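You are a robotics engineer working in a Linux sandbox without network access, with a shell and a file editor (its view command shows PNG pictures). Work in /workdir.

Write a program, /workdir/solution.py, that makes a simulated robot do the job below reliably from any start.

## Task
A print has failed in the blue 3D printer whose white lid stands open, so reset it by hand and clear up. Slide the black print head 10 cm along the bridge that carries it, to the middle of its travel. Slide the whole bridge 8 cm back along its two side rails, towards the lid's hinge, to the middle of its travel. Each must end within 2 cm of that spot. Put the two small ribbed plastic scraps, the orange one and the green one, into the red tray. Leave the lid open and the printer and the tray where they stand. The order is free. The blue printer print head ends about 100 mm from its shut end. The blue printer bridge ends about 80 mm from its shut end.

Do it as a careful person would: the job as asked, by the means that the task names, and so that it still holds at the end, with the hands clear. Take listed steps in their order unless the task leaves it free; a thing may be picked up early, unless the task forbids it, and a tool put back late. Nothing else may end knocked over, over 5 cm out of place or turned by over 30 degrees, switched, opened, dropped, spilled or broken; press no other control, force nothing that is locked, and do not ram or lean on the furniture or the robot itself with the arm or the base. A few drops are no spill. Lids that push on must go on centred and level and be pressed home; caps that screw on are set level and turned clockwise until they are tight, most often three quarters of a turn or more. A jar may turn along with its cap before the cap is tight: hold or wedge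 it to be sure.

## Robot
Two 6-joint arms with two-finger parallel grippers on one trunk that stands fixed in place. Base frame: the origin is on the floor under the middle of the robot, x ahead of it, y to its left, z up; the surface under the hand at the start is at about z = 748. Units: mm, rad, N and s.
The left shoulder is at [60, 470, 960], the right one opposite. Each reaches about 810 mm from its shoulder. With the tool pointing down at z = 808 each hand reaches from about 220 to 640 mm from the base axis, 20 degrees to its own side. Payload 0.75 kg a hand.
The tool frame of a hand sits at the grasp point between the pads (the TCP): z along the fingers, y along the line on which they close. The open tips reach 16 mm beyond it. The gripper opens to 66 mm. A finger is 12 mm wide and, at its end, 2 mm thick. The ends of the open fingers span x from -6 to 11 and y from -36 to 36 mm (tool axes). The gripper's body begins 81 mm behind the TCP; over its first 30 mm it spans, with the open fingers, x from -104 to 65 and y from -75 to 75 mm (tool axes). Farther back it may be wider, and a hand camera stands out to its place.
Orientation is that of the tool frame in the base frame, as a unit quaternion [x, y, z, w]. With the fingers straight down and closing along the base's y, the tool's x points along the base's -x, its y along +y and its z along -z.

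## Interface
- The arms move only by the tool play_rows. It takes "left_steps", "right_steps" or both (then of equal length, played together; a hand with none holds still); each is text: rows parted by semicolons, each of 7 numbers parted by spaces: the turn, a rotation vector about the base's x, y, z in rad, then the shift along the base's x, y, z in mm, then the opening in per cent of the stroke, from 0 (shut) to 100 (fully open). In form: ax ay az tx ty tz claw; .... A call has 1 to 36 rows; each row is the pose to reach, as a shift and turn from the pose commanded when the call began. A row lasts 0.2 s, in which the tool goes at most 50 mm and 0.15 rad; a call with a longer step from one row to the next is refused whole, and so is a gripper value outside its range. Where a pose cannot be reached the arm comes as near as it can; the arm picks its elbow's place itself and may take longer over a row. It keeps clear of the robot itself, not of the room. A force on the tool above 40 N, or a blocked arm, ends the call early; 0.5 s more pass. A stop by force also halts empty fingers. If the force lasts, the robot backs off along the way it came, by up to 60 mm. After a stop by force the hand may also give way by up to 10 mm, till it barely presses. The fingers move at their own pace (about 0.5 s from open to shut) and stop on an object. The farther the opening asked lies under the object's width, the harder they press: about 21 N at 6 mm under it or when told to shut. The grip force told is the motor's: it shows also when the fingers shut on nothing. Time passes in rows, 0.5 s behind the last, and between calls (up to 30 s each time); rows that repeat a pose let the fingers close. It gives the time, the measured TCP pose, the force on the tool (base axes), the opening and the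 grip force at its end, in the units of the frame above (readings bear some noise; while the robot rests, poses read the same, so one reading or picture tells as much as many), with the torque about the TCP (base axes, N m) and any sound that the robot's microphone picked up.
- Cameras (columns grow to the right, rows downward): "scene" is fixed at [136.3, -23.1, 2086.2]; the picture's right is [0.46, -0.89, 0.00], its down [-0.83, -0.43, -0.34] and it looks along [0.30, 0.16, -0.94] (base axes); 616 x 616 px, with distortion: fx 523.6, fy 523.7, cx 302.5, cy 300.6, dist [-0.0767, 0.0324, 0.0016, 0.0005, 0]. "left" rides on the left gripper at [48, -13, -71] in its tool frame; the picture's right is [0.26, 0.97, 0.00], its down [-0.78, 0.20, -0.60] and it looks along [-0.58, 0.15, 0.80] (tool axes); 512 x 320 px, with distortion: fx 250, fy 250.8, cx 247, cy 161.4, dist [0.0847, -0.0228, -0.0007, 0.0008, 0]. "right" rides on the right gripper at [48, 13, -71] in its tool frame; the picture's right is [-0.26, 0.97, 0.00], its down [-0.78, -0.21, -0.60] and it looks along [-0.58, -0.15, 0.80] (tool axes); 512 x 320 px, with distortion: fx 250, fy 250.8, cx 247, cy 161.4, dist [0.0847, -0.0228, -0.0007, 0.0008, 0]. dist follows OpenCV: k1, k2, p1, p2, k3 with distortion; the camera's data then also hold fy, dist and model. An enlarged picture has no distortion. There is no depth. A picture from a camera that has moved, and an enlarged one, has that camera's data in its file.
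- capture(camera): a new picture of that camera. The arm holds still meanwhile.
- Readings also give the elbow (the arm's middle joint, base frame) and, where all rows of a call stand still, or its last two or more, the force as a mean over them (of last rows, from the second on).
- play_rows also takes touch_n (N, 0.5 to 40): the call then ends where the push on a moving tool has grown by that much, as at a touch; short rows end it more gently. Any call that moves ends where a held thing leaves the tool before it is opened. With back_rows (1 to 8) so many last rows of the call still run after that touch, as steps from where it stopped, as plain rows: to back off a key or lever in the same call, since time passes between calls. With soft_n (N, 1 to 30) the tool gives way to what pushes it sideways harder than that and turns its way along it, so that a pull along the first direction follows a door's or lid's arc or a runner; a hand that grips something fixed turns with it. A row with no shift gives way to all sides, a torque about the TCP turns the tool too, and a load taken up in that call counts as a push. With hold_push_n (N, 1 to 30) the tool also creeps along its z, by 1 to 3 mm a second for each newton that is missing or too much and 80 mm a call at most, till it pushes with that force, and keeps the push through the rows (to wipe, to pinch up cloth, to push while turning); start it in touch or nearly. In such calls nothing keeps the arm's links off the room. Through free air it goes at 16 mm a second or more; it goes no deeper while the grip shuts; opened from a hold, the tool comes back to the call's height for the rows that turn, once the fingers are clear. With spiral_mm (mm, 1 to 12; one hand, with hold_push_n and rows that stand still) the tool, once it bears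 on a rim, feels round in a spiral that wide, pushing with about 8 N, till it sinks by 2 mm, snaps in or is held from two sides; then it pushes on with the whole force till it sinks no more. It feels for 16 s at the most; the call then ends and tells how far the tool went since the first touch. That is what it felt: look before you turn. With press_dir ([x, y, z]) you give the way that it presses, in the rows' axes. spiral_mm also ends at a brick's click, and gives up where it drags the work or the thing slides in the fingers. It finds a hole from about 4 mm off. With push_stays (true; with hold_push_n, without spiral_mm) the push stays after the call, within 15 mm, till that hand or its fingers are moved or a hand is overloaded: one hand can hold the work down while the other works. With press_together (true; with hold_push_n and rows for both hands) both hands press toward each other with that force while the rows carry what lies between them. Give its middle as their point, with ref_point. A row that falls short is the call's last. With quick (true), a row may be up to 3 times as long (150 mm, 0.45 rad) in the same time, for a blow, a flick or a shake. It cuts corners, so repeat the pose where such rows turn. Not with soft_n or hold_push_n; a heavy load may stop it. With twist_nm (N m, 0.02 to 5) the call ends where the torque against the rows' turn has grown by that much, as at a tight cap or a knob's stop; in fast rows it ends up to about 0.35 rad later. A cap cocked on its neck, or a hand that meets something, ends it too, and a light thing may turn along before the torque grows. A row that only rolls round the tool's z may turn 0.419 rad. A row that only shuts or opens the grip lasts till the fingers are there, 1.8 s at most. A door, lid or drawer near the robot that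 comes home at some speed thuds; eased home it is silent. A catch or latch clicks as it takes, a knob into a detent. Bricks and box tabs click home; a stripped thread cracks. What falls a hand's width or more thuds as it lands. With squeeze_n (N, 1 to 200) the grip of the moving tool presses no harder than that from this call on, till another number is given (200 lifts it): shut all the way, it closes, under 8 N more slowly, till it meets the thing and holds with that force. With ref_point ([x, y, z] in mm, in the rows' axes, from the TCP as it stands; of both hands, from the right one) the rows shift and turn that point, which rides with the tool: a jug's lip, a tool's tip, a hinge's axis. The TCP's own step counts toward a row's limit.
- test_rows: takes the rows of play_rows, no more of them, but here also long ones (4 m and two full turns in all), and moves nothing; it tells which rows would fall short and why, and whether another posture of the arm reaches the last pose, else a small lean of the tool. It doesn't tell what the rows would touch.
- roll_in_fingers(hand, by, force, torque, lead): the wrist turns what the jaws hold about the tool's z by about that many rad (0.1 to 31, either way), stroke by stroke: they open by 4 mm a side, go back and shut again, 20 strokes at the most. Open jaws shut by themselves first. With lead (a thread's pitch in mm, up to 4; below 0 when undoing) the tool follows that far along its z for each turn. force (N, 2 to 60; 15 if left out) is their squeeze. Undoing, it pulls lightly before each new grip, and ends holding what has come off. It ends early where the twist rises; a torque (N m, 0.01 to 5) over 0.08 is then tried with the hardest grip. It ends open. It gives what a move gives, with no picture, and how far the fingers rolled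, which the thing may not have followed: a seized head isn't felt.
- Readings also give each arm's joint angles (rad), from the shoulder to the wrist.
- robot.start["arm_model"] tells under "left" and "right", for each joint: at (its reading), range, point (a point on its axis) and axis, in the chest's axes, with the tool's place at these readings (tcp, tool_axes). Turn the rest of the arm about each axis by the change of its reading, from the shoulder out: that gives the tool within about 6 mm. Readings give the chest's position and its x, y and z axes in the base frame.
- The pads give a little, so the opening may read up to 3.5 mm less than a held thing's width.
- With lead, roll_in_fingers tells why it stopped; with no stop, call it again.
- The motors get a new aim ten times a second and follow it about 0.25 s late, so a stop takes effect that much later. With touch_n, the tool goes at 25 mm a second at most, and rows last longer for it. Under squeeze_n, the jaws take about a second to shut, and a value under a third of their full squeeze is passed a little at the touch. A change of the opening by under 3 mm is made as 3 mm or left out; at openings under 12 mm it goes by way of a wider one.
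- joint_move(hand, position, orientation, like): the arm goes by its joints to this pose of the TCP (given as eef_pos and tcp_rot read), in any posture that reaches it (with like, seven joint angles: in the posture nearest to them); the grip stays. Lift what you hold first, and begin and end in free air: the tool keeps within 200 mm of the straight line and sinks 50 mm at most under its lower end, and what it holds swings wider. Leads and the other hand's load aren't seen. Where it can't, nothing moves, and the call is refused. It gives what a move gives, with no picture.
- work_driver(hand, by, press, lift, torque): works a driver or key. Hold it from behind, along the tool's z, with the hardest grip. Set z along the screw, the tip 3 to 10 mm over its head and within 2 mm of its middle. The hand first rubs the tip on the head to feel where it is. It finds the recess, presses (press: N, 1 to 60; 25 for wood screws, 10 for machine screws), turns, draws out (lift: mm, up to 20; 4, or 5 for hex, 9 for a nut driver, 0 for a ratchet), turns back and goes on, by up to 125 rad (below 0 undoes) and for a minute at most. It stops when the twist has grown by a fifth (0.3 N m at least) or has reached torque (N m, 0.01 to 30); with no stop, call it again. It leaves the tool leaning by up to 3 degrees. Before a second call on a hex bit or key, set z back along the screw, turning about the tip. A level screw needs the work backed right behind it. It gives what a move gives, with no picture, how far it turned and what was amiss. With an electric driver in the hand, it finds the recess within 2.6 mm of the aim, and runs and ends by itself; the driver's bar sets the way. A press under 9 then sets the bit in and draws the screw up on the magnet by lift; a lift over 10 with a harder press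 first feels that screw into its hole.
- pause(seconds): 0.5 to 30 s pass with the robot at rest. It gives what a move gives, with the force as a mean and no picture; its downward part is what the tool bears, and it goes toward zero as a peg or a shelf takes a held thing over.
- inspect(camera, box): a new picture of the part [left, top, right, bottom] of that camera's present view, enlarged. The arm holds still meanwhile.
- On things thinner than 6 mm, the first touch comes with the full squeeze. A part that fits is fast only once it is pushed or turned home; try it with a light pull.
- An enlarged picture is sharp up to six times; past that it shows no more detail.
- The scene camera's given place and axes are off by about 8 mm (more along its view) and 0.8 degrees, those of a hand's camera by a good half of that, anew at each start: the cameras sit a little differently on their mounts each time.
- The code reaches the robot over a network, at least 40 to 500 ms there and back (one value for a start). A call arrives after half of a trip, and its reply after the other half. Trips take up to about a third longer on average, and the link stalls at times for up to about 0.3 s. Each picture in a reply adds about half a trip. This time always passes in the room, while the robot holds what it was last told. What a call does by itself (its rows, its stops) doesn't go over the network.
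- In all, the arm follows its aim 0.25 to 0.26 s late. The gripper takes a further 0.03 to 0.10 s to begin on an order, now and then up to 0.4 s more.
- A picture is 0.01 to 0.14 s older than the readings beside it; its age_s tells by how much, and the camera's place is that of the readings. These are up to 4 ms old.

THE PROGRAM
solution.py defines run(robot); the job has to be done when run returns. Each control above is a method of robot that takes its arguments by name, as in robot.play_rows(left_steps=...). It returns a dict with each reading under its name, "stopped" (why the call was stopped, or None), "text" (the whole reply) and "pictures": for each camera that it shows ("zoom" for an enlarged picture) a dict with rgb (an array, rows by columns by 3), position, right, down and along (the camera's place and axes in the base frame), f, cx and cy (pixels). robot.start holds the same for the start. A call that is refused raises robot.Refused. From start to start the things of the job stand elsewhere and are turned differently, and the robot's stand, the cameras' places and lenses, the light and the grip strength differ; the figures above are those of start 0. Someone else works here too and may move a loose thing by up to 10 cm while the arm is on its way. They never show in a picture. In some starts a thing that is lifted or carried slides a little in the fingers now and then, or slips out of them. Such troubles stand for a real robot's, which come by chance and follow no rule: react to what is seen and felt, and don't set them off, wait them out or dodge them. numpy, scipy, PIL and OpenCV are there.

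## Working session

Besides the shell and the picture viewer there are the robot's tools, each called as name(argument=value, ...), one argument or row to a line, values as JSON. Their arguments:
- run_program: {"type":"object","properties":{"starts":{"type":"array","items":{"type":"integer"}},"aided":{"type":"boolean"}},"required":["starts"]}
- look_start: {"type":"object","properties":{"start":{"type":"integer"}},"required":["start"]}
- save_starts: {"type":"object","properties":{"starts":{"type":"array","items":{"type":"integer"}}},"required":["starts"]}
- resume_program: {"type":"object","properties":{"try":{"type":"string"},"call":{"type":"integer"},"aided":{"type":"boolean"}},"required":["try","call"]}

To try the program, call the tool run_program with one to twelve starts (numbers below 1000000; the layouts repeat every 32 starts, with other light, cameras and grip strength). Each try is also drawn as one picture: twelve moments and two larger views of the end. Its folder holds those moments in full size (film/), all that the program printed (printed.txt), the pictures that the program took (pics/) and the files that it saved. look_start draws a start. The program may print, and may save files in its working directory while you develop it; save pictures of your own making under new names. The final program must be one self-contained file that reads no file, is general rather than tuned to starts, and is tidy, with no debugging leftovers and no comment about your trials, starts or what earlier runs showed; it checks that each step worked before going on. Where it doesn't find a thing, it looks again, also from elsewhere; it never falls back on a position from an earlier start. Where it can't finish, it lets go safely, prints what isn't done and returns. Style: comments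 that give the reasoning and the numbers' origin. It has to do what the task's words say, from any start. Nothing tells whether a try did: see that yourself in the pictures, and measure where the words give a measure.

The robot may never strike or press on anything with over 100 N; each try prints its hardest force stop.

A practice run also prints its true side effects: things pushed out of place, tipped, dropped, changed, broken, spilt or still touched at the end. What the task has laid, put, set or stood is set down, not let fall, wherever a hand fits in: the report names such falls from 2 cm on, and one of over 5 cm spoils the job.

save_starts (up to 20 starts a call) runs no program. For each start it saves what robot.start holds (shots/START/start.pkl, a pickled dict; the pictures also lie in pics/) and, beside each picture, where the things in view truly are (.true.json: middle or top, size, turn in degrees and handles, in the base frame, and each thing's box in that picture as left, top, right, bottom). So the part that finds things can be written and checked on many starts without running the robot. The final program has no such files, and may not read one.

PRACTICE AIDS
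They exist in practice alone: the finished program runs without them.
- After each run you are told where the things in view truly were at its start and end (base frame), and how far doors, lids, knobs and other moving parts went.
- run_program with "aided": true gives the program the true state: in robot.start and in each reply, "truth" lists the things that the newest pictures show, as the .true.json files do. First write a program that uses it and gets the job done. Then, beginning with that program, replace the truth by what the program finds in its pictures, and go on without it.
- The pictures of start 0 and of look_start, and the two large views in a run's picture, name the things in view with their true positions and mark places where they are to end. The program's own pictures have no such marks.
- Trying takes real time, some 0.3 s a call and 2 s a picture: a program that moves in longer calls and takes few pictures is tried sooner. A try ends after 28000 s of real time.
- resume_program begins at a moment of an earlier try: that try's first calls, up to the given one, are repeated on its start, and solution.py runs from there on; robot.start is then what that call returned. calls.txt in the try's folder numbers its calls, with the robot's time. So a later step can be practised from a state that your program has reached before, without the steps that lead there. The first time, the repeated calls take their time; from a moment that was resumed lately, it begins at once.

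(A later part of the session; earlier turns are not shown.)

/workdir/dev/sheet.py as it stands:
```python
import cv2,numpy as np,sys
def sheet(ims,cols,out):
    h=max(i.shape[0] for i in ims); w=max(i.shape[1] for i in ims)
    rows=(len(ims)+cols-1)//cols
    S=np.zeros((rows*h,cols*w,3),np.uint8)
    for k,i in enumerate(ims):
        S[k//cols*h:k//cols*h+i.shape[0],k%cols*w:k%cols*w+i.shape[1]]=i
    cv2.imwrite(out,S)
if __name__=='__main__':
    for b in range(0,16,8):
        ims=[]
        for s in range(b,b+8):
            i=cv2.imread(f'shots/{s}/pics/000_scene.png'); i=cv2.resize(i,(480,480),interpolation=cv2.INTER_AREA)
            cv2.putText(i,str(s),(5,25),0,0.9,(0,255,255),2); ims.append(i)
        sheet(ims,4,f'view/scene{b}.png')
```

View /workdir/view/scene0.png

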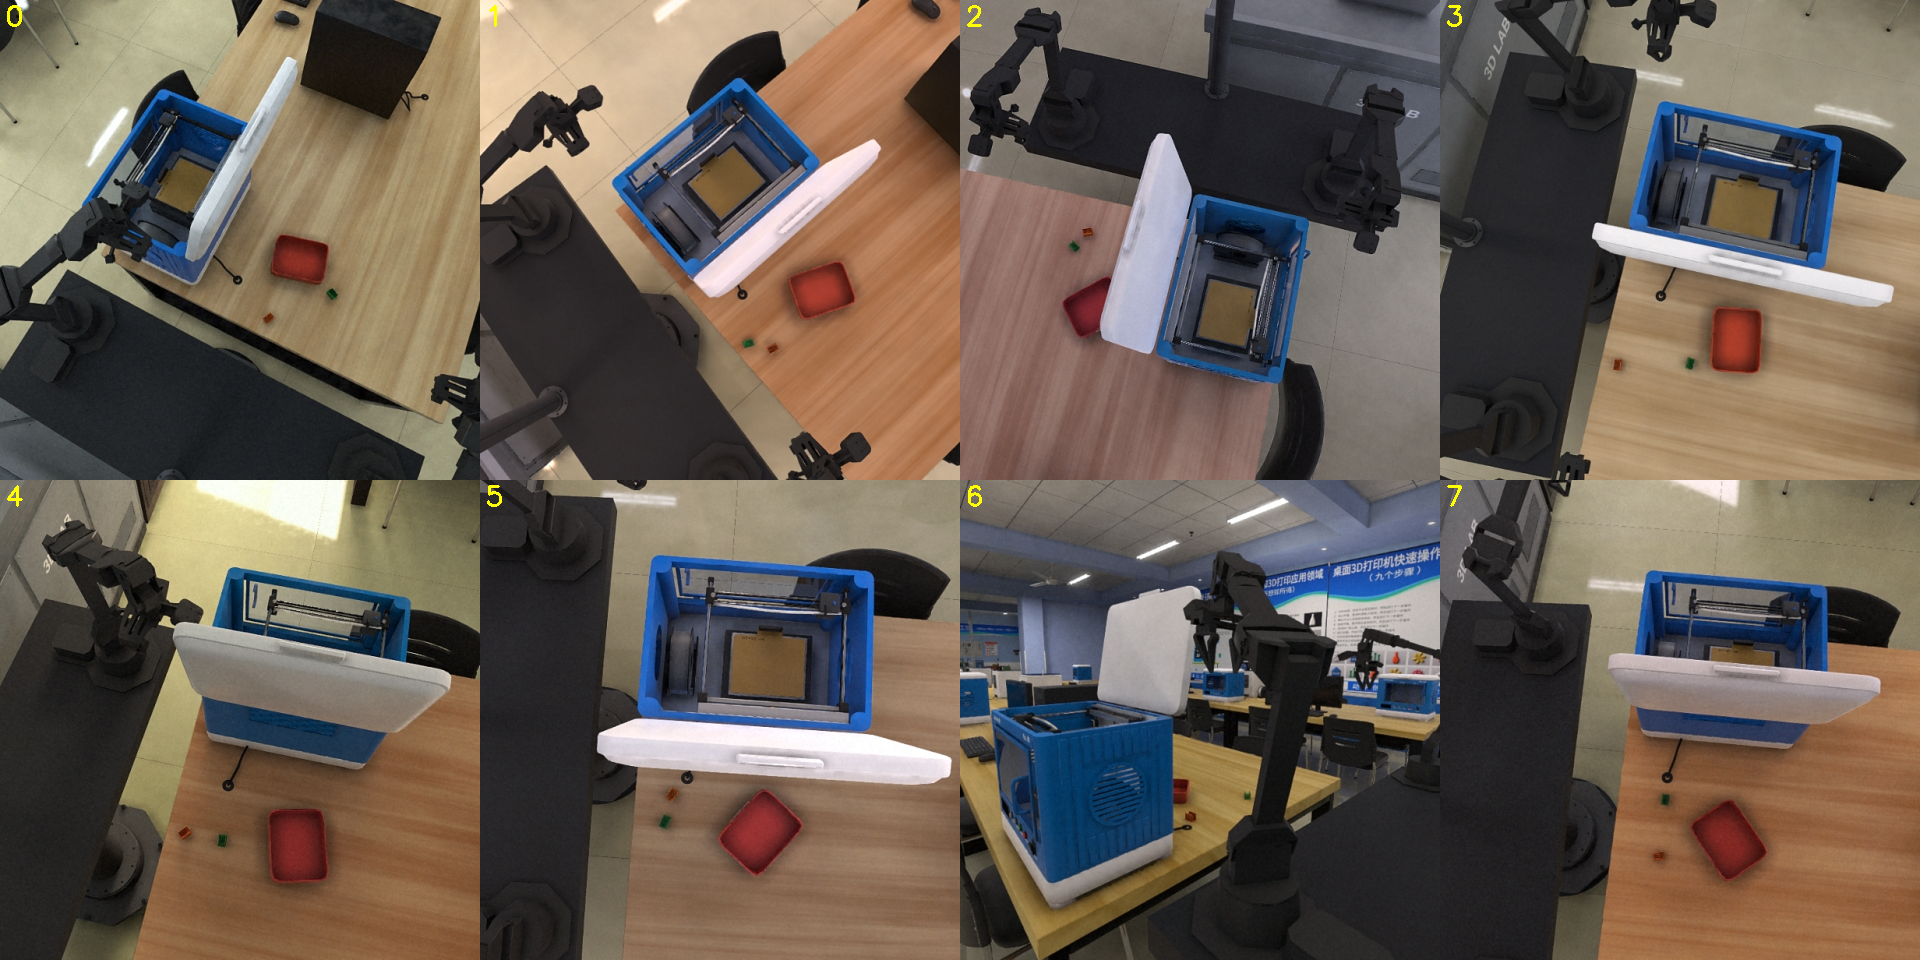

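View /workdir/view/scene8.png

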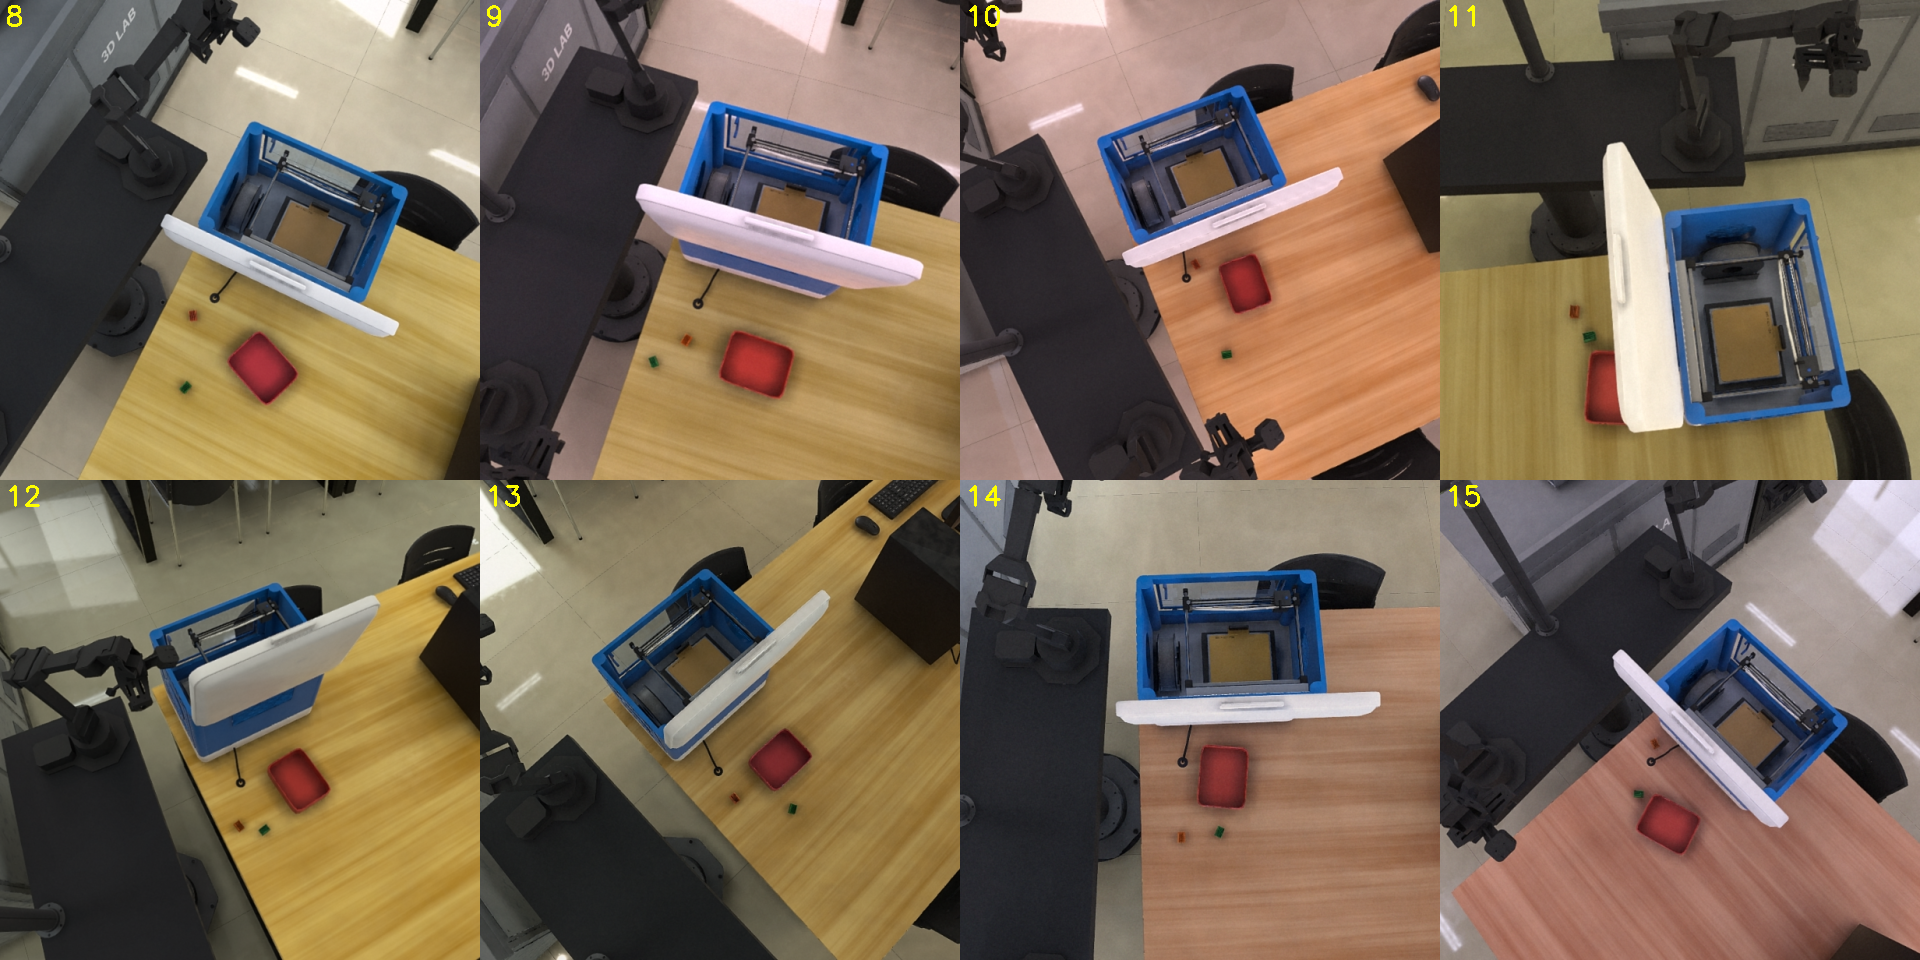

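```bash
cd /workdir; python3 - <<'E'
import sys; sys.path.insert(0,'dev')
from sheet import *
for b in range(16,32,8):
    ims=[]
    for s in range(b,b+8):
        i=cv2.imread(f'shots/{s}/pics/000_scene.png'); i=cv2.resize(i,(480,480),interpolation=cv2.INTER_AREA)
        cv2.putText(i,str(s),(5,25),0,0.9,(0,255,255),2); ims.append(i)
    sheet(ims,4,f'view/scene{b}.png')
import json,pickle
for s in range(32):
    T={}
    for c in('scene','left','right'):
        for x in json.load(open(f'shots/{s}/pics/000_{c}.true.json'))['things']:
            T[(x['name'],tuple(x['centre']))]=x
    d=pickle.load(open(f'shots/{s}/start.pkl','rb'))
    g=lambda n:[x for k,x in T.items() if k[0]==n]
    h=g('blue printer print head')[0]
    f=lambda v:'('+','.join('%d'%a for a in v)+')'
    sc=d['pictures']['scene']
    print(s,'head',f(h['centre']),h['axis'][1],h['now'],g('blue printer bridge')[0]['now'],'tray',[f(x['centre']+[x['yaw']]) for x in g('reject tray')],'scr',[f(x['centre'][:2]+[x['tilt']]) for x in g('support scrap')],'cam',f(sc['position']),int(sc['f']),sc['rgb'].shape[0],'L',f(d['left_eef_pos']),'R',f(d['right_eef_pos']))
E
```

```text
0 head (673,471,1074) -0.01 0.0 160.0 tray ['(566,-50,768,104)'] scr ['(344,-41,0)', '(509,-195,0)'] cam (136,-23,2086) 523 616 L (270,320,1206) R (300,-469,1157)
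1 head (664,295,1084) -0.07 0.0 160.0 tray ['(625,-221,778,161)'] scr ['(399,-270,0)', '(349,-213,0)'] cam (324,-95,2342) 651 616 L (300,470,1157) R (300,-469,1157)
2 head (659,306,1081) -0.02 0.0 160.0 tray ['(644,-193,775,135)'] scr ['(407,-299,0)', '(465,-330,0)'] cam (782,147,2303) 606 616 L (300,470,1157) R (300,-469,1157)
3 head (658,269,1082) 0.05 0.0 160.0 tray ['(612,-168,777,95)'] scr ['(289,-296,0)', '(494,-258,0)'] cam (424,-130,1983) 524 616 L (300,469,1157) R (300,-469,1158)
4 head (682,594,1082) -0.06 0.0 160.0 tray ['(650,107,776,106)'] scr ['(367,64,0)', '(464,72,0)'] cam (557,-160,2129) 681 616 L (243,340,1214) R (299,-469,1158)
5 head (680,250,1073) 0.02 0.0 160.0 tray ['(598,-230,768,-130)'] scr ['(374,-151,0)', '(359,-220,0)'] cam (453,-86,1983) 615 616 L (299,469,1157) R (300,-471,1156)
6 head (736,644,1076) -0.03 0.0 160.0 tray ['(723,189,770,46)'] scr ['(515,233,0)', '(511,-33,0)'] cam (-229,839,1238) 417 616 L (246,371,1236) R (300,-469,1157)
7 head (720,461,1074) 0.05 0.0 160.0 tray ['(610,-53,769,-54)'] scr ['(429,-103,0)', '(437,49,0)'] cam (487,-170,2130) 648 616 L (172,716,1201) R (300,-470,1157)
8 head (664,615,1082) -0.1 0.0 160.0 tray ['(669,126,777,-16)'] scr ['(408,147,0)', '(503,-45,0)'] cam (557,152,2170) 574 616 L (144,720,1212) R (299,-469,1158)
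9 head (664,328,1075) -0.06 0.0 160.0 tray ['(628,-152,770,-179)'] scr ['(426,-156,0)', '(362,-241,0)'] cam (523,-233,2038) 575 616 L (223,685,1200) R (300,-470,1158)
10 head (699,239,1072) 0.12 0.0 160.0 tray ['(560,-203,766,80)'] scr ['(445,-63,0)', '(390,-382,0)'] cam (389,-153,2094) 492 616 L (245,667,1195) R (299,-470,1157)
11 head (726,653,1068) -0.08 0.0 160.0 tray ['(729,235,762,-4)'] scr ['(526,122,0)', '(596,163,0)'] cam (833,386,2110) 658 616 L (144,719,1198) R (300,-469,1157)
12 head (687,555,1080) -0.06 0.0 160.0 tray ['(618,104,774,98)'] scr ['(383,48,0)', '(452,6,0)'] cam (263,-202,2100) 541 616 L (241,342,1212) R (300,-470,1158)
13 head (732,526,1081) 0.03 0.0 160.0 tray ['(628,52,776,177)'] scr ['(430,69,0)', '(541,-89,0)'] cam (305,20,2170) 532 616 L (156,723,1207) R (300,-469,1158)
14 head (653,534,1067) -0.06 0.0 160.0 tray ['(530,115,761,86)'] scr ['(413,-62,0)', '(524,-45,0)'] cam (450,63,2146) 601 616 L (144,720,1196) R (300,-470,1157)
15 head (697,241,1067) 0.08 0.0 160.0 tray ['(592,-213,761,-165)'] scr ['(371,-44,0)', '(450,-209,0)'] cam (624,-216,2058) 490 616 L (235,675,1190) R (300,-469,1157)
16 head (683,326,1070) 0.05 0.0 160.0 tray ['(661,-141,764,-73)'] scr ['(450,-180,0)', '(513,-216,0)'] cam (606,14,2133) 553 616 L (223,685,1193) R (300,-470,1157)
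17 head (671,499,1069) -0.02 0.0 160.0 tray ['(550,62,763,-179)'] scr ['(304,69,0)', '(444,-178,0)'] cam (628,-67,2097) 532 616 L (265,323,1201) R (299,-469,1157)
18 head (647,530,1084) -0.09 0.0 160.0 tray ['(564,19,778,-14)'] scr ['(357,183,0)', '(456,-150,0)'] cam (146,151,2092) 555 616 L (268,381,1216) R (300,-470,1157)
19 head (680,476,1069) 0.07 0.0 160.0 tray ['(558,-69,764,-97)'] scr ['(408,-5,0)', '(376,-68,0)'] cam (88,185,2113) 691 616 L (164,721,1194) R (300,-470,1157)
20 head (668,468,1082) 0.06 0.0 160.0 tray ['(568,-15,776,-6)'] scr ['(450,130,0)', '(348,-13,0)'] cam (590,44,2152) 562 616 L (151,725,1207) R (300,-469,1157)
21 head (659,217,1074) 0.1 0.0 160.0 tray ['(569,-209,769,18)'] scr ['(300,-345,0)', '(367,-263,0)'] cam (265,-30,1981) 476 616 L (300,470,1157) R (300,-470,1157)
22 head (662,313,1074) -0.04 0.0 160.0 tray ['(623,-170,768,-11)'] scr ['(482,-100,0)', '(454,-158,0)'] cam (321,-128,2086) 581 616 L (221,686,1199) R (299,-470,1157)
23 head (670,580,1067) -0.03 0.0 160.0 tray ['(599,68,762,-152)'] scr ['(397,-8,0)', '(444,172,0)'] cam (168,27,2122) 508 616 L (144,719,1196) R (300,-470,1157)
24 head (676,272,1077) -0.01 0.0 160.0 tray ['(623,-219,771,3)'] scr ['(406,-125,0)', '(484,-253,0)'] cam (607,-148,2069) 467 616 L (239,673,1202) R (299,-470,1157)
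25 head (659,329,1071) -0.07 0.0 160.0 tray ['(669,-110,766,-147)'] scr ['(375,-278,0)', '(524,-245,0)'] cam (683,-103,2321) 567 616 L (300,470,1157) R (300,-470,1157)
26 head (678,683,1073) -0.1 0.0 160.0 tray ['(669,202,767,-74)'] scr ['(422,123,0)', '(493,10,0)'] cam (773,334,2120) 529 616 L (143,720,1225) R (300,-470,1157)
27 head (692,495,1071) 0.07 0.0 160.0 tray ['(599,-39,766,-179)'] scr ['(329,13,0)', '(402,-76,0)'] cam (425,224,2158) 638 616 L (158,722,1198) R (300,-469,1157)
28 head (693,357,1076) 0.12 0.0 160.0 tray ['(594,-75,770,-44)'] scr ['(388,-191,0)', '(481,-231,0)'] cam (387,16,2150) 542 616 L (212,693,1202) R (300,-470,1157)
29 head (679,558,1075) -0.08 0.0 160.0 tray ['(650,116,769,-86)'] scr ['(457,29,0)', '(537,-113,0)'] cam (322,146,2159) 636 616 L (146,720,1207) R (300,-470,1157)
30 head (618,366,1072) -0.1 0.0 160.0 tray ['(643,-93,766,-173)'] scr ['(403,-232,0)', '(552,-269,0)'] cam (503,-216,2048) 616 616 L (218,690,1195) R (300,-469,1157)
31 head (673,580,1074) -0.09 0.0 160.0 tray ['(649,103,768,148)'] scr ['(377,198,0)', '(486,48,0)'] cam (495,-64,2151) 674 616 L (145,727,1199) R (300,-470,1157)
```

View /workdir/view/scene16.png

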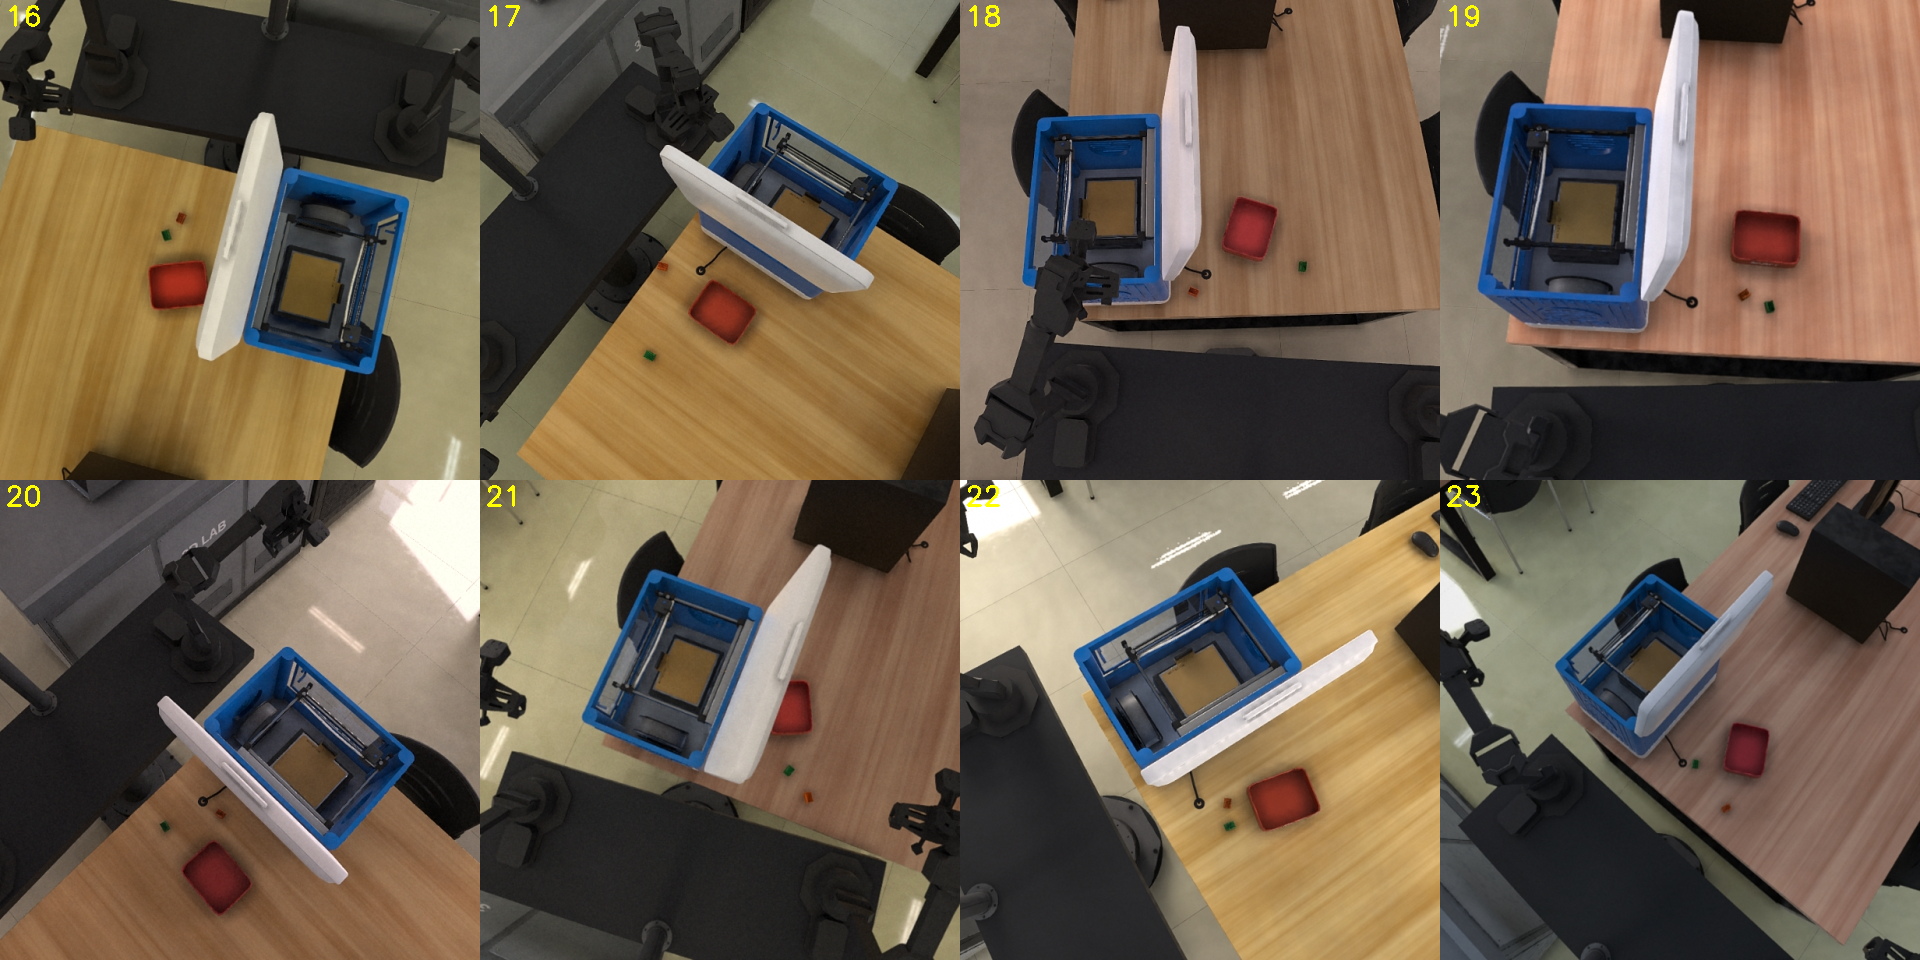

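View /workdir/view/scene24.png

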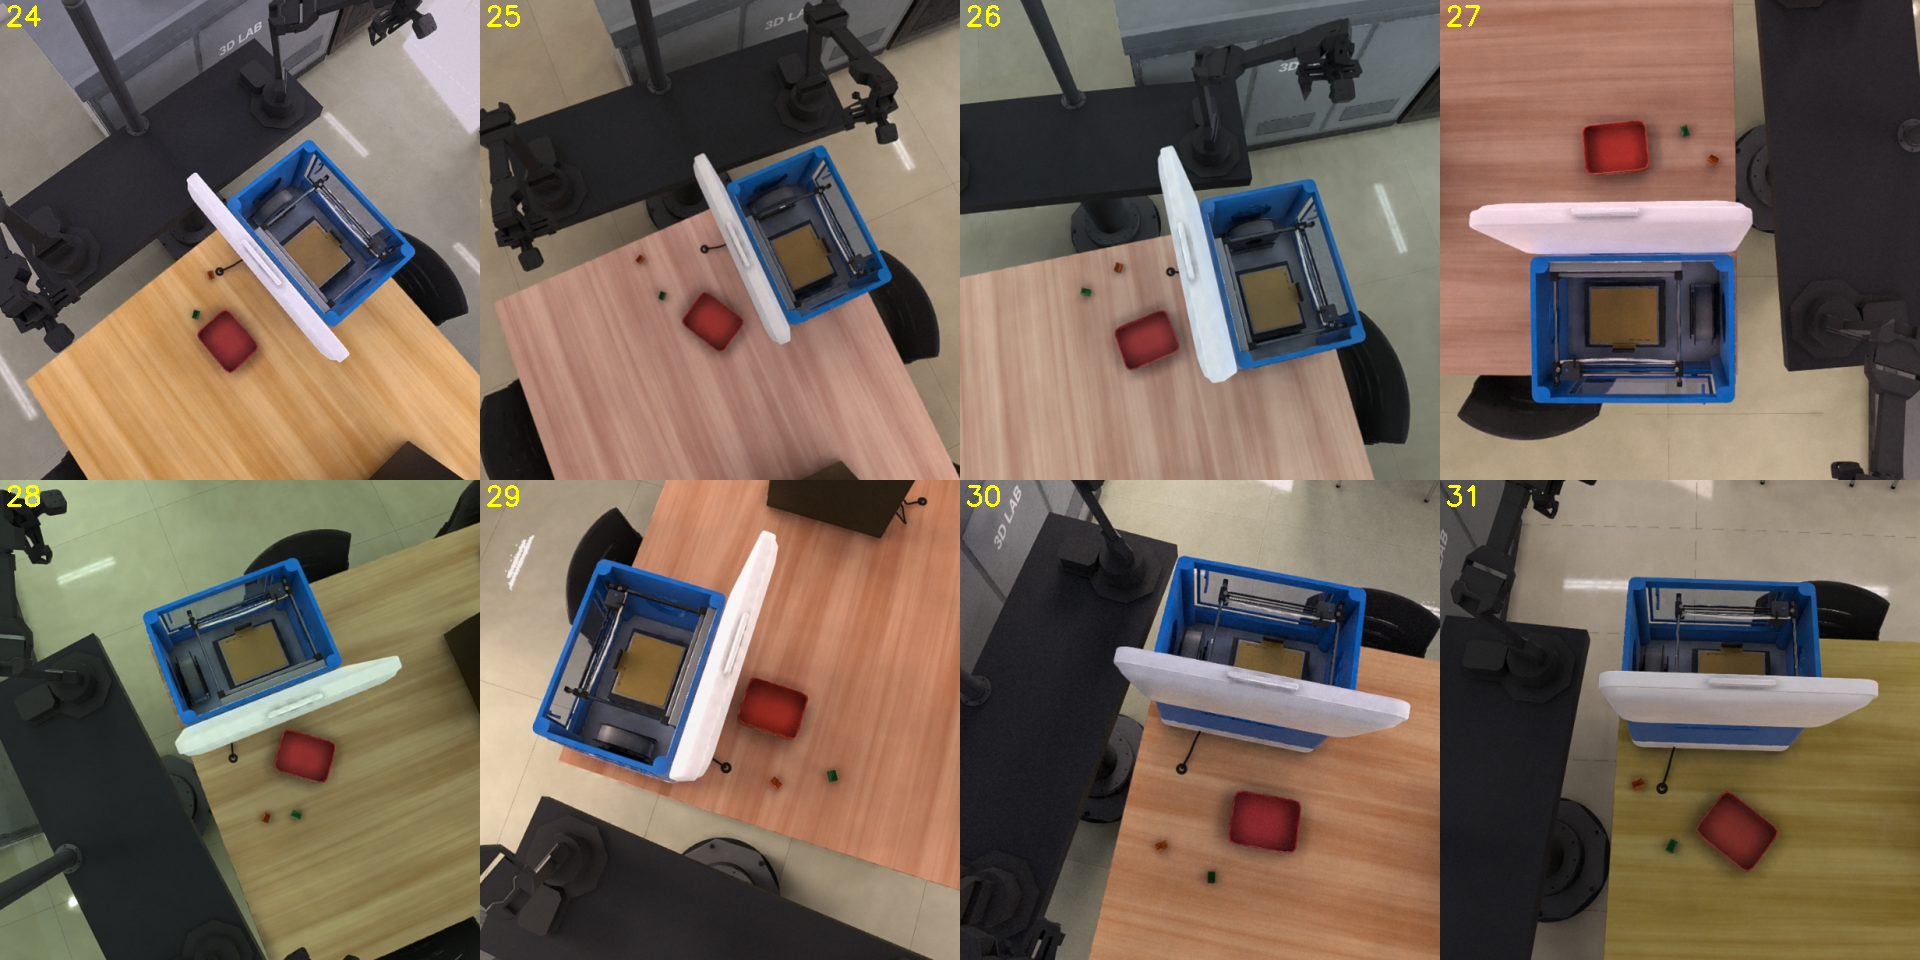

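```bash
cd /workdir; cat > solution.py <<'E'
import numpy as np, pickle
def run(robot):
    s=robot.start
    print(s.keys())
    T=s.get('truth')
    print(type(T), T if not isinstance(T,dict) else T.keys())
    out=[]
    things=T['scene'] if isinstance(T,dict) and 'scene' in T else T
    if isinstance(things,dict): things=things['things']
    sc=s['pictures']['scene']
    def proj(p):
        d=np.array(p)-sc['position']; x=d@sc['right']/(d@sc['along']); y=d@sc['down']/(d@sc['along'])
        r2=x*x+y*y; k=1+sc['dist'][0]*r2+sc['dist'][1]*r2*r2
        return sc['cx']+sc['f']*x*k, sc['cy']+sc['f']*y*k
    seen=set()
    for t in things:
        key=(t['name'],tuple(t['centre']))
        if key in seen: continue
        seen.add(key)
        h={'blue printer print head':50,'support scrap':40,'reject tray':60,'blue printer bridge':150}.get(t['name'])
        if h:
            u,v=proj(t['centre'])
            try:
                r=robot.inspect(camera='scene',box=[int(max(0,u-h)),int(max(0,v-h)),int(min(616,u+h)),int(min(616,v+h))])
                print(t['name'],r['text'][:300],{k:(v if k!='rgb' else v.shape) for k,v in r['pictures']['zoom'].items()})
                out.append(r)
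            except robot.Refused as e: print('refused',e)
    pickle.dump(out,open('zooms.pkl','wb'))
    r=robot.test_rows(right_steps='0 0 0 500 0 0 100')
    print(r)
    r=robot.play_rows(right_steps='0 0 0 0 0 30 100; 0 0 0 0 0 60 0')
    print({k:v for k,v in r.items() if k not in('pictures','truth')}, r['pictures'].keys())
    r=robot.inspect(camera='right',box=[0,0,512,320])
    print({k:(v if k!='rgb' else v.shape) for k,v in r['pictures']['zoom'].items()})
    r=robot.capture(camera='right')
    print({k:v for k,v in r.items() if k not in('pictures','truth')})
E
```

```text
(no output)
```

run_program(
  starts=[6,11],
  aided=true,
)

```text
start 6: the program ran to its end; ended at 2 s after 9 calls; force stops 0; side effects: none; picture: runs/003_start6/film.png
truly, at the start (base frame, mm): blue printer print head middle [736.0, 644.0, 1076.0], slid to 0.0 (shut 0.0, open 200.0); blue printer bridge middle [607.0, 635.0, 1082.0], slid to 160.0 (shut 0.0, open 165.0); support scrap middle [515.0, 233.0, 757.0], turned 10.0 degrees; reject tray middle [723.0, 189.0, 770.0], turned 46.0 degrees; support scrap middle [511.0, -33.0, 757.0], turned 137.0 degrees; blue printer lid middle [611.0, 339.0, 1268.0], turned to 100.0 degrees (shut 0.0, open 100.0); filament spool middle [446.0, 542.0, 896.0], turned -88.0 degrees; blue printer lift frame middle [651.0, 483.0, 1079.0], slid to 0.4 (shut 0.0, open 144.0)
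truly, at the end (base frame, mm): blue printer print head middle [736.0, 644.0, 1076.0], slid to 0.0 (shut 0.0, open 200.0); blue printer bridge middle [607.0, 635.0, 1082.0], slid to 160.0 (shut 0.0, open 165.0); support scrap middle [515.0, 233.0, 757.0], turned 10.0 degrees; reject tray middle [723.0, 189.0, 770.0], turned 46.0 degrees; support scrap middle [511.0, -33.0, 757.0], turned 137.0 degrees; blue printer lid middle [611.0, 339.0, 1268.0], turned to 100.0 degrees (shut 0.0, open 100.0); filament spool middle [446.0, 542.0, 896.0], turned -88.0 degrees; blue printer lift frame middle [651.0, 483.0, 1079.0], slid to 0.4 (shut 0.0, open 144.0)
truly, parts that move: blue printer print head slides from 0 (shut) to 200 (open) mm: 0 at the start, 0 to 0 on the way, 0 at the end; blue printer bridge slides from 0 (shut) to 165 (open) mm: 160 at the start, 160 to 160 on the way, 160 at the end; blue printer lid turns from 0 (shut) to 100 (open) degrees: 100 at the start, 100 to 100 on the way, 100 at the end; blue printer lift frame slides from 0 (shut) to 144 (open) mm: 0.4 at the start, 0.4 to 0.4 on the way, 0.4 at the end
[750.0, 764.0]}, {'name': 'blue printer lid', 'centre': [611.0, 339.0, 1268.0], 'handles': [[612.0, 313.0, 1437.0]], 'moves': 'turns', 'axis': [1.0, 0.03, 0.0], 'pivot': [610.0, 386.0, 1111.0], 'now': 100.0, 'shut_open': [0.0, 100.0]}, {'name': 'filament spool', 'centre': [446.0, 542.0, 896.0], 'size': [160.0, 158.0, 46.0], 'yaw': -88.0, 'tilt': 90, 'foot_top_z': [816.0, 976.0]}, {'name': 'blue printer lift frame', 'centre': [651.0, 483.0, 1079.0], 'moves': 'slides', 'axis': [0.0, 0.0, -1.0], 'now': 0.4, 'shut_open': [0.0, 144.0]}], 'pictures': {}}
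{'stopped': None, 'text': "t: 2.2\nleft_eef_pos: [246.8, 371.2, 1235.9]\nleft_tcp_rot: [0.0, 1.0, 0.003, -0.003]\nleft_force: [-1.1, -0.8, -0.9]\nleft_ft_torque: [0.06, -0.07, 0.07]\nleft_grip_width: 65.9\nleft_grip_force: 0.2\nleft_joint angles: [0.489, -0.304, 0.0, 1.265, -0.002, 2.189, 0.487]\nleft_elbow: [31.0, 486.0, 1264.0]\nright_eef_pos: [299.0, -469.6, 1216.4]\nright_tcp_rot: [0.001, 1.0, 0.001, -0.003]\nright_force: [-8.4, -1.7, -14.3]\nright_ft_torque: [0.03, -0.31, 0.04]\nright_grip_width: 0.0\nright_grip_force: 25.6\nright_joint angles: [0.0, -0.258, 0.0, 1.302, 0.002, 2.105, 0.002]\nright_elbow: [41.1, -469.8, 1264.9]\nright joints allow a turn about the tool's z of: [2.967, -2.967]\nchest position: [0.1, -0.0, 959.8]\nchest axes: [[1.0, 0.0, 0.0], [0.0, 1.0, 0.0], [0.0, 0.0, 1.0]]", 't': 2.2, 'left_eef_pos': [246.8, 371.2, 1235.9], 'left_tcp_rot': [0.0, 1.0, 0.003, -0.003], 'left_force': [-1.1, -0.8, -0.9], 'left_ft_torque': [0.06, -0.07, 0.07], 'left_grip_width': 65.9, 'left_grip_force': 0.2, 'left_joint angles': [0.489, -0.304, 0.0, 1.265, -0.002, 2.189, 0.487], 'left_elbow': [31.0, 486.0, 1264.0], 'right_eef_pos': [299.0, -469.6, 1216.4], 'right_tcp_rot': [0.001, 1.0, 0.001, -0.003], 'right_force': [-8.4, -1.7, -14.3], 'right_ft_torque': [0.03, -0.31, 0.04], 'right_grip_width': 0.0, 'right_grip_force': 25.6, 'right_joint angles': [0.0, -0.258, 0.0, 1.302, 0.002, 2.105, 0.002], 'right_elbow': [41.1, -469.8, 1264.9], "right joints allow a turn about the tool's z of": [2.967, -2.967], 'chest position': [0.1, -0.0, 959.8], 'chest axes': [[1.0, 0.0, 0.0], [0.0, 1.0, 0.0], [0.0, 0.0, 1.0]]} dict_keys([])
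{'position': array([ 251.8, -458.6, 1287.4]), 'right': array([0.2563, 0.9666, 0.0012]), 'down': array([ 0.778 , -0.207 ,  0.5932]), 'along': array([ 0.5736, -0.1511, -0.805 ]), 'f': 258.2, 'cx': 252.4, 'cy': 161.0, 'age_s': 0.037, 'rgb': (320, 512, 3)}
{'stopped': None, 'text': 'taken', 'taken': ''}

start 11: the program ran to its end; ended at 7 s after 9 calls; force stops 0; side effects: none; picture: runs/003_start11/film.png
truly, at the start (base frame, mm): blue printer print head middle [726.0, 653.0, 1068.0], slid to 0.0 (shut 0.0, open 200.0); blue printer bridge middle [597.0, 638.0, 1073.0], slid to 160.0 (shut 0.0, open 165.0); support scrap middle [526.0, 122.0, 750.0], turned -4.0 degrees; reject tray middle [729.0, 235.0, 762.0], turned -4.0 degrees; support scrap middle [596.0, 163.0, 750.0], turned -78.0 degrees
truly, at the end (base frame, mm): blue printer print head middle [726.0, 653.0, 1068.0], slid to 0.0 (shut 0.0, open 200.0); blue printer bridge middle [597.0, 638.0, 1073.0], slid to 160.0 (shut 0.0, open 165.0); support scrap middle [526.0, 122.0, 750.0], turned -4.0 degrees; reject tray middle [729.0, 235.0, 762.0], turned -4.0 degrees; support scrap middle [596.0, 163.0, 750.0], turned -78.0 degrees
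truly, parts that move: blue printer print head slides from 0 (shut) to 200 (open) mm: 0 at the start, 0 to 0 on the way, 0 at the end; blue printer bridge slides from 0 (shut) to 165 (open) mm: 160 at the start, 160 to 160 on the way, 160 at the end
0, 1073.0], 'moves': 'slides', 'axis': [-0.08, 1.0, 0.0], 'now': 160.0, 'shut_open': [0.0, 165.0]}, {'name': 'support scrap', 'centre': [526.0, 122.0, 750.0], 'size': [34.0, 23.0, 15.0], 'yaw': -4.0, 'tilt': 0, 'foot_top_z': [742.0, 758.0]}, {'name': 'reject tray', 'centre': [729.0, 235.0, 762.0], 'size': [179.0, 140.0, 40.0], 'yaw': -4.0, 'tilt': 0, 'foot_top_z': [742.0, 782.0]}, {'name': 'support scrap', 'centre': [596.0, 163.0, 750.0], 'size': [34.0, 23.0, 15.0], 'yaw': -78.0, 'tilt': 0, 'foot_top_z': [742.0, 758.0]}], 'pictures': {}}
{'stopped': None, 'text': "t: 5.1\nleft_eef_pos: [144.8, 719.6, 1198.1]\nleft_tcp_rot: [0.001, 1.0, -0.009, -0.001]\nleft_force: [0.5, -3.5, -5.2]\nleft_ft_torque: [0.43, -0.06, 0.04]\nleft_grip_width: 65.9\nleft_grip_force: 0.1\nleft_joint angles: [-1.246, -0.204, 0.0, 1.319, 0.003, 2.042, -1.246]\nleft_elbow: [58.9, 468.1, 1266.0]\nright_eef_pos: [298.2, -469.9, 1217.1]\nright_tcp_rot: [-0.001, 1.0, 0.001, -0.003]\nright_force: [-9.1, 0.6, -16.8]\nright_ft_torque: [0.04, -0.37, 0.04]\nright_grip_width: 0.0\nright_grip_force: 19.5\nright_joint angles: [0.0, -0.258, 0.0, 1.3, 0.002, 2.107, -0.002]\nright_elbow: [40.9, -470.1, 1265.0]\nright joints allow a turn about the tool's z of: [2.967, -2.967]\nchest position: [0.1, 0.2, 959.9]\nchest axes: [[1.0, 0.0, 0.0], [0.0, 1.0, 0.0], [0.0, 0.0, 1.0]]", 't': 5.1, 'left_eef_pos': [144.8, 719.6, 1198.1], 'left_tcp_rot': [0.001, 1.0, -0.009, -0.001], 'left_force': [0.5, -3.5, -5.2], 'left_ft_torque': [0.43, -0.06, 0.04], 'left_grip_width': 65.9, 'left_grip_force':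 0.1, 'left_joint angles': [-1.246, -0.204, 0.0, 1.319, 0.003, 2.042, -1.246], 'left_elbow': [58.9, 468.1, 1266.0], 'right_eef_pos': [298.2, -469.9, 1217.1], 'right_tcp_rot': [-0.001, 1.0, 0.001, -0.003], 'right_force': [-9.1, 0.6, -16.8], 'right_ft_torque': [0.04, -0.37, 0.04], 'right_grip_width': 0.0, 'right_grip_force': 19.5, 'right_joint angles': [0.0, -0.258, 0.0, 1.3, 0.002, 2.107, -0.002], 'right_elbow': [40.9, -470.1, 1265.0], "right joints allow a turn about the tool's z of": [2.967, -2.967], 'chest position': [0.1, 0.2, 959.9], 'chest axes': [[1.0, 0.0, 0.0], [0.0, 1.0, 0.0], [0.0, 0.0, 1.0]]} dict_keys([])
{'position': array([ 251. , -459.1, 1288.1]), 'right': array([2.562e-01, 9.667e-01, 6.000e-04]), 'down': array([ 0.778 , -0.2065,  0.5934]), 'along': array([ 0.5737, -0.1516, -0.805 ]), 'f': 258.2, 'cx': 252.4, 'cy': 161.0, 'age_s': 0.075, 'rgb': (320, 512, 3)}
{'stopped': None, 'text': 'taken', 'taken': ''}
```

```bash
cd /workdir; ls runs/003_start6 runs/003_start6/*/; cat runs/003_start6/calls.txt; cut -c1-600 runs/003_start6/printed.txt | head -12; python3 - <<'E'
import sys,glob; sys.path.insert(0,'dev')
from sheet import *
fs=sorted(glob.glob('runs/003_start11/pics/*zoom*.png')); print(fs)
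ims=[cv2.imread(f) for f in fs]; print([i.shape for i in ims])
sheet(ims,3,'view/a.png')
E
```

```text
runs/003_start6:
calls.txt
film
film.png
pics
printed.txt
solution.py
zooms.pkl

runs/003_start6/film/:
00_0s.png
01_0s.png
02_0s.png
03_0s.png
04_0s.png
05_0s.png
06_2s.png
07_2s.png
08_2s.png
09_2s.png
10_2s.png
11_2s.png

runs/003_start6/pics/:
000_left.json
000_left.png
000_right.json
000_right.png
000_scene.json
000_scene.png
001_zoom.json
001_zoom.png
002_zoom.json
002_zoom.png
003_zoom.json
003_zoom.png
004_zoom.json
004_zoom.png
005_zoom.json
005_zoom.png
008_zoom.json
008_zoom.png
009_right.json
009_right.png
1 0.1 s inspect
2 0.2 s inspect
3 0.3 s inspect
4 0.4 s inspect
5 0.6 s inspect
6 0.7 s test_rows
7 2.2 s play_rows
8 2.2 s inspect
9 2.4 s capture
dict_keys(['stopped', 'text', 't', 'left_eef_pos', 'left_tcp_rot', 'left_force', 'left_ft_torque', 'left_grip_width', 'left_grip_force', 'left_joint angles', 'left_elbow', 'right_eef_pos', 'right_tcp_rot', 'right_force', 'right_ft_torque', 'right_grip_width', 'right_grip_force', 'right_joint angles', 'right_elbow', 'chest position', 'chest axes', 'truth', 'pictures', 'arm_model'])
<class 'list'> [{'name': 'blue printer print head', 'centre': [736.0, 644.0, 1076.0], 'moves': 'slides', 'axis': [-1.0, -0.03, 0.0], 'now': 0.0, 'shut_open': [0.0, 200.0]}, {'name': 'blue printer bridge', 'centre': [607.0, 635.0, 1082.0], 'moves': 'slides', 'axis': [-0.03, 1.0, 0.0], 'now': 160.0, 'shut_open': [0.0, 165.0]}, {'name': 'support scrap', 'centre': [515.0, 233.0, 757.0], 'size': [33.0, 23.0, 14.0], 'yaw': 10.0, 'tilt': 0, 'foot_top_z': [750.0, 764.0]}, {'name': 'reject tray', 'centre': [723.0, 189.0, 770.0], 'size': [179.0, 140.0, 40.0], 'yaw': 46.0, 'tilt': 0, 'foot_top_z': [750.0
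blue printer print head 5.82 times; it has an f, cx and cy of its own {'position': array([-229.6,  839.7, 1238.8]), 'right': array([-0.6318, -0.7751,  0.    ]), 'down': array([-0.1308,  0.1066, -0.9857]), 'along': array([ 0.764 , -0.6227, -0.1688]), 'f': 2429.0, 'cx': 1573.5, 'cy': 277.3, 'age_s': 0.066, 'rgb': (616, 616, 3)}
blue printer bridge 1.97 times; it has an f, cx and cy of its own {'position': array([-229.6,  839.7, 1238.8]), 'right': array([-0.6318, -0.7751,  0.    ]), 'down': array([-0.1308,  0.1066, -0.9857]), 'along': array([ 0.764 , -0.6227, -0.1688]), 'f': 823.3, 'cx': 652.8, 'cy': 285.7, 'age_s': 0.052, 'rgb': (616, 616, 3)}
support scrap 7.56 times; it has an f, cx and cy of its own {'position': array([-229.6,  839.7, 1238.8]), 'right': array([-0.6318, -0.7751,  0.    ]), 'down': array([-0.1308,  0.1066, -0.9857]), 'along': array([ 0.764 , -0.6227, -0.1688]), 'f': 3153.1, 'cx': 312.2, 'cy': -647.4, 'age_s': 0.096, 'rgb': (616, 616, 3)}
reject tray 5.06 times; it has an f, cx and cy of its own {'position': array([-229.6,  839.7, 1238.8]), 'right': array([-0.6318, -0.7751,  0.    ]), 'down': array([-0.1308,  0.1066, -0.9857]), 'along': array([ 0.764 , -0.6227, -0.1688]), 'f': 2111.0, 'cx': 480.1, 'cy': -159.2, 'age_s': 0.093, 'rgb': (616, 616, 3)}
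support scrap 7.57 times; it has an f, cx and cy of its own {'position': array([-229.6,  839.7, 1238.8]), 'right': array([-0.6318, -0.7751,  0.    ]), 'down': array([-0.1308,  0.1066, -0.9857]), 'along': array([ 0.764 , -0.6227, -0.1688]), 'f': 3156.4, 'cx': -246.2, 'cy': -442.7, 'age_s': 0.079, 'rgb': (616, 616, 3)}
{'stopped': None, 'text': 'right hand would fall short: row 1 (row 1: joint 5 at its end (1 is at the shoulder); short by 289.0 mm and 0.0 rad; no clear posture reaches the last pose from here)', 'right hand would fall short': 'row 1 (row 1: joint 5 at its end (1 is at the shoulder); short by 289.0 mm and 0.0 rad; no clear posture reaches the last pose from here)', 'truth': [{'name': 'blue printer print head', 'centre': [736.0, 644.0, 1076.0], 'moves': 'slides', 'axis': [-1.0, -0.03, 0.0], 'now': 0.0, 'shut_open': [0.0, 200.0]}, {'name': 'blue printer bridge', 'centre': [607.0, 635.0, 1082.0],
{'stopped': None, 'text': "t: 2.2\nleft_eef_pos: [246.8, 371.2, 1235.9]\nleft_tcp_rot: [0.0, 1.0, 0.003, -0.003]\nleft_force: [-1.1, -0.8, -0.9]\nleft_ft_torque: [0.06, -0.07, 0.07]\nleft_grip_width: 65.9\nleft_grip_force: 0.2\nleft_joint angles: [0.489, -0.304, 0.0, 1.265, -0.002, 2.189, 0.487]\nleft_elbow: [31.0, 486.0, 1264.0]\nright_eef_pos: [299.0, -469.6, 1216.4]\nright_tcp_rot: [0.001, 1.0, 0.001, -0.003]\nright_force: [-8.4, -1.7, -14.3]\nright_ft_torque: [0.03, -0.31, 0.04]\nright_grip_width: 0.0\nright_grip_force: 25.6\nright_joint angles: [0.0, -0.258, 0.0, 1.302, 0.002, 2.105, 0.00
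{'position': array([ 251.8, -458.6, 1287.4]), 'right': array([0.2563, 0.9666, 0.0012]), 'down': array([ 0.778 , -0.207 ,  0.5932]), 'along': array([ 0.5736, -0.1511, -0.805 ]), 'f': 258.2, 'cx': 252.4, 'cy': 161.0, 'age_s': 0.037, 'rgb': (320, 512, 3)}
{'stopped': None, 'text': 'taken', 'taken': ''}
['runs/003_start11/pics/001_zoom.png', 'runs/003_start11/pics/002_zoom.png', 'runs/003_start11/pics/003_zoom.png', 'runs/003_start11/pics/004_zoom.png', 'runs/003_start11/pics/005_zoom.png', 'runs/003_start11/pics/009_zoom.png']
[(616, 616, 3), (616, 616, 3), (616, 616, 3), (616, 616, 3), (616, 616, 3), (320, 512, 3)]
```

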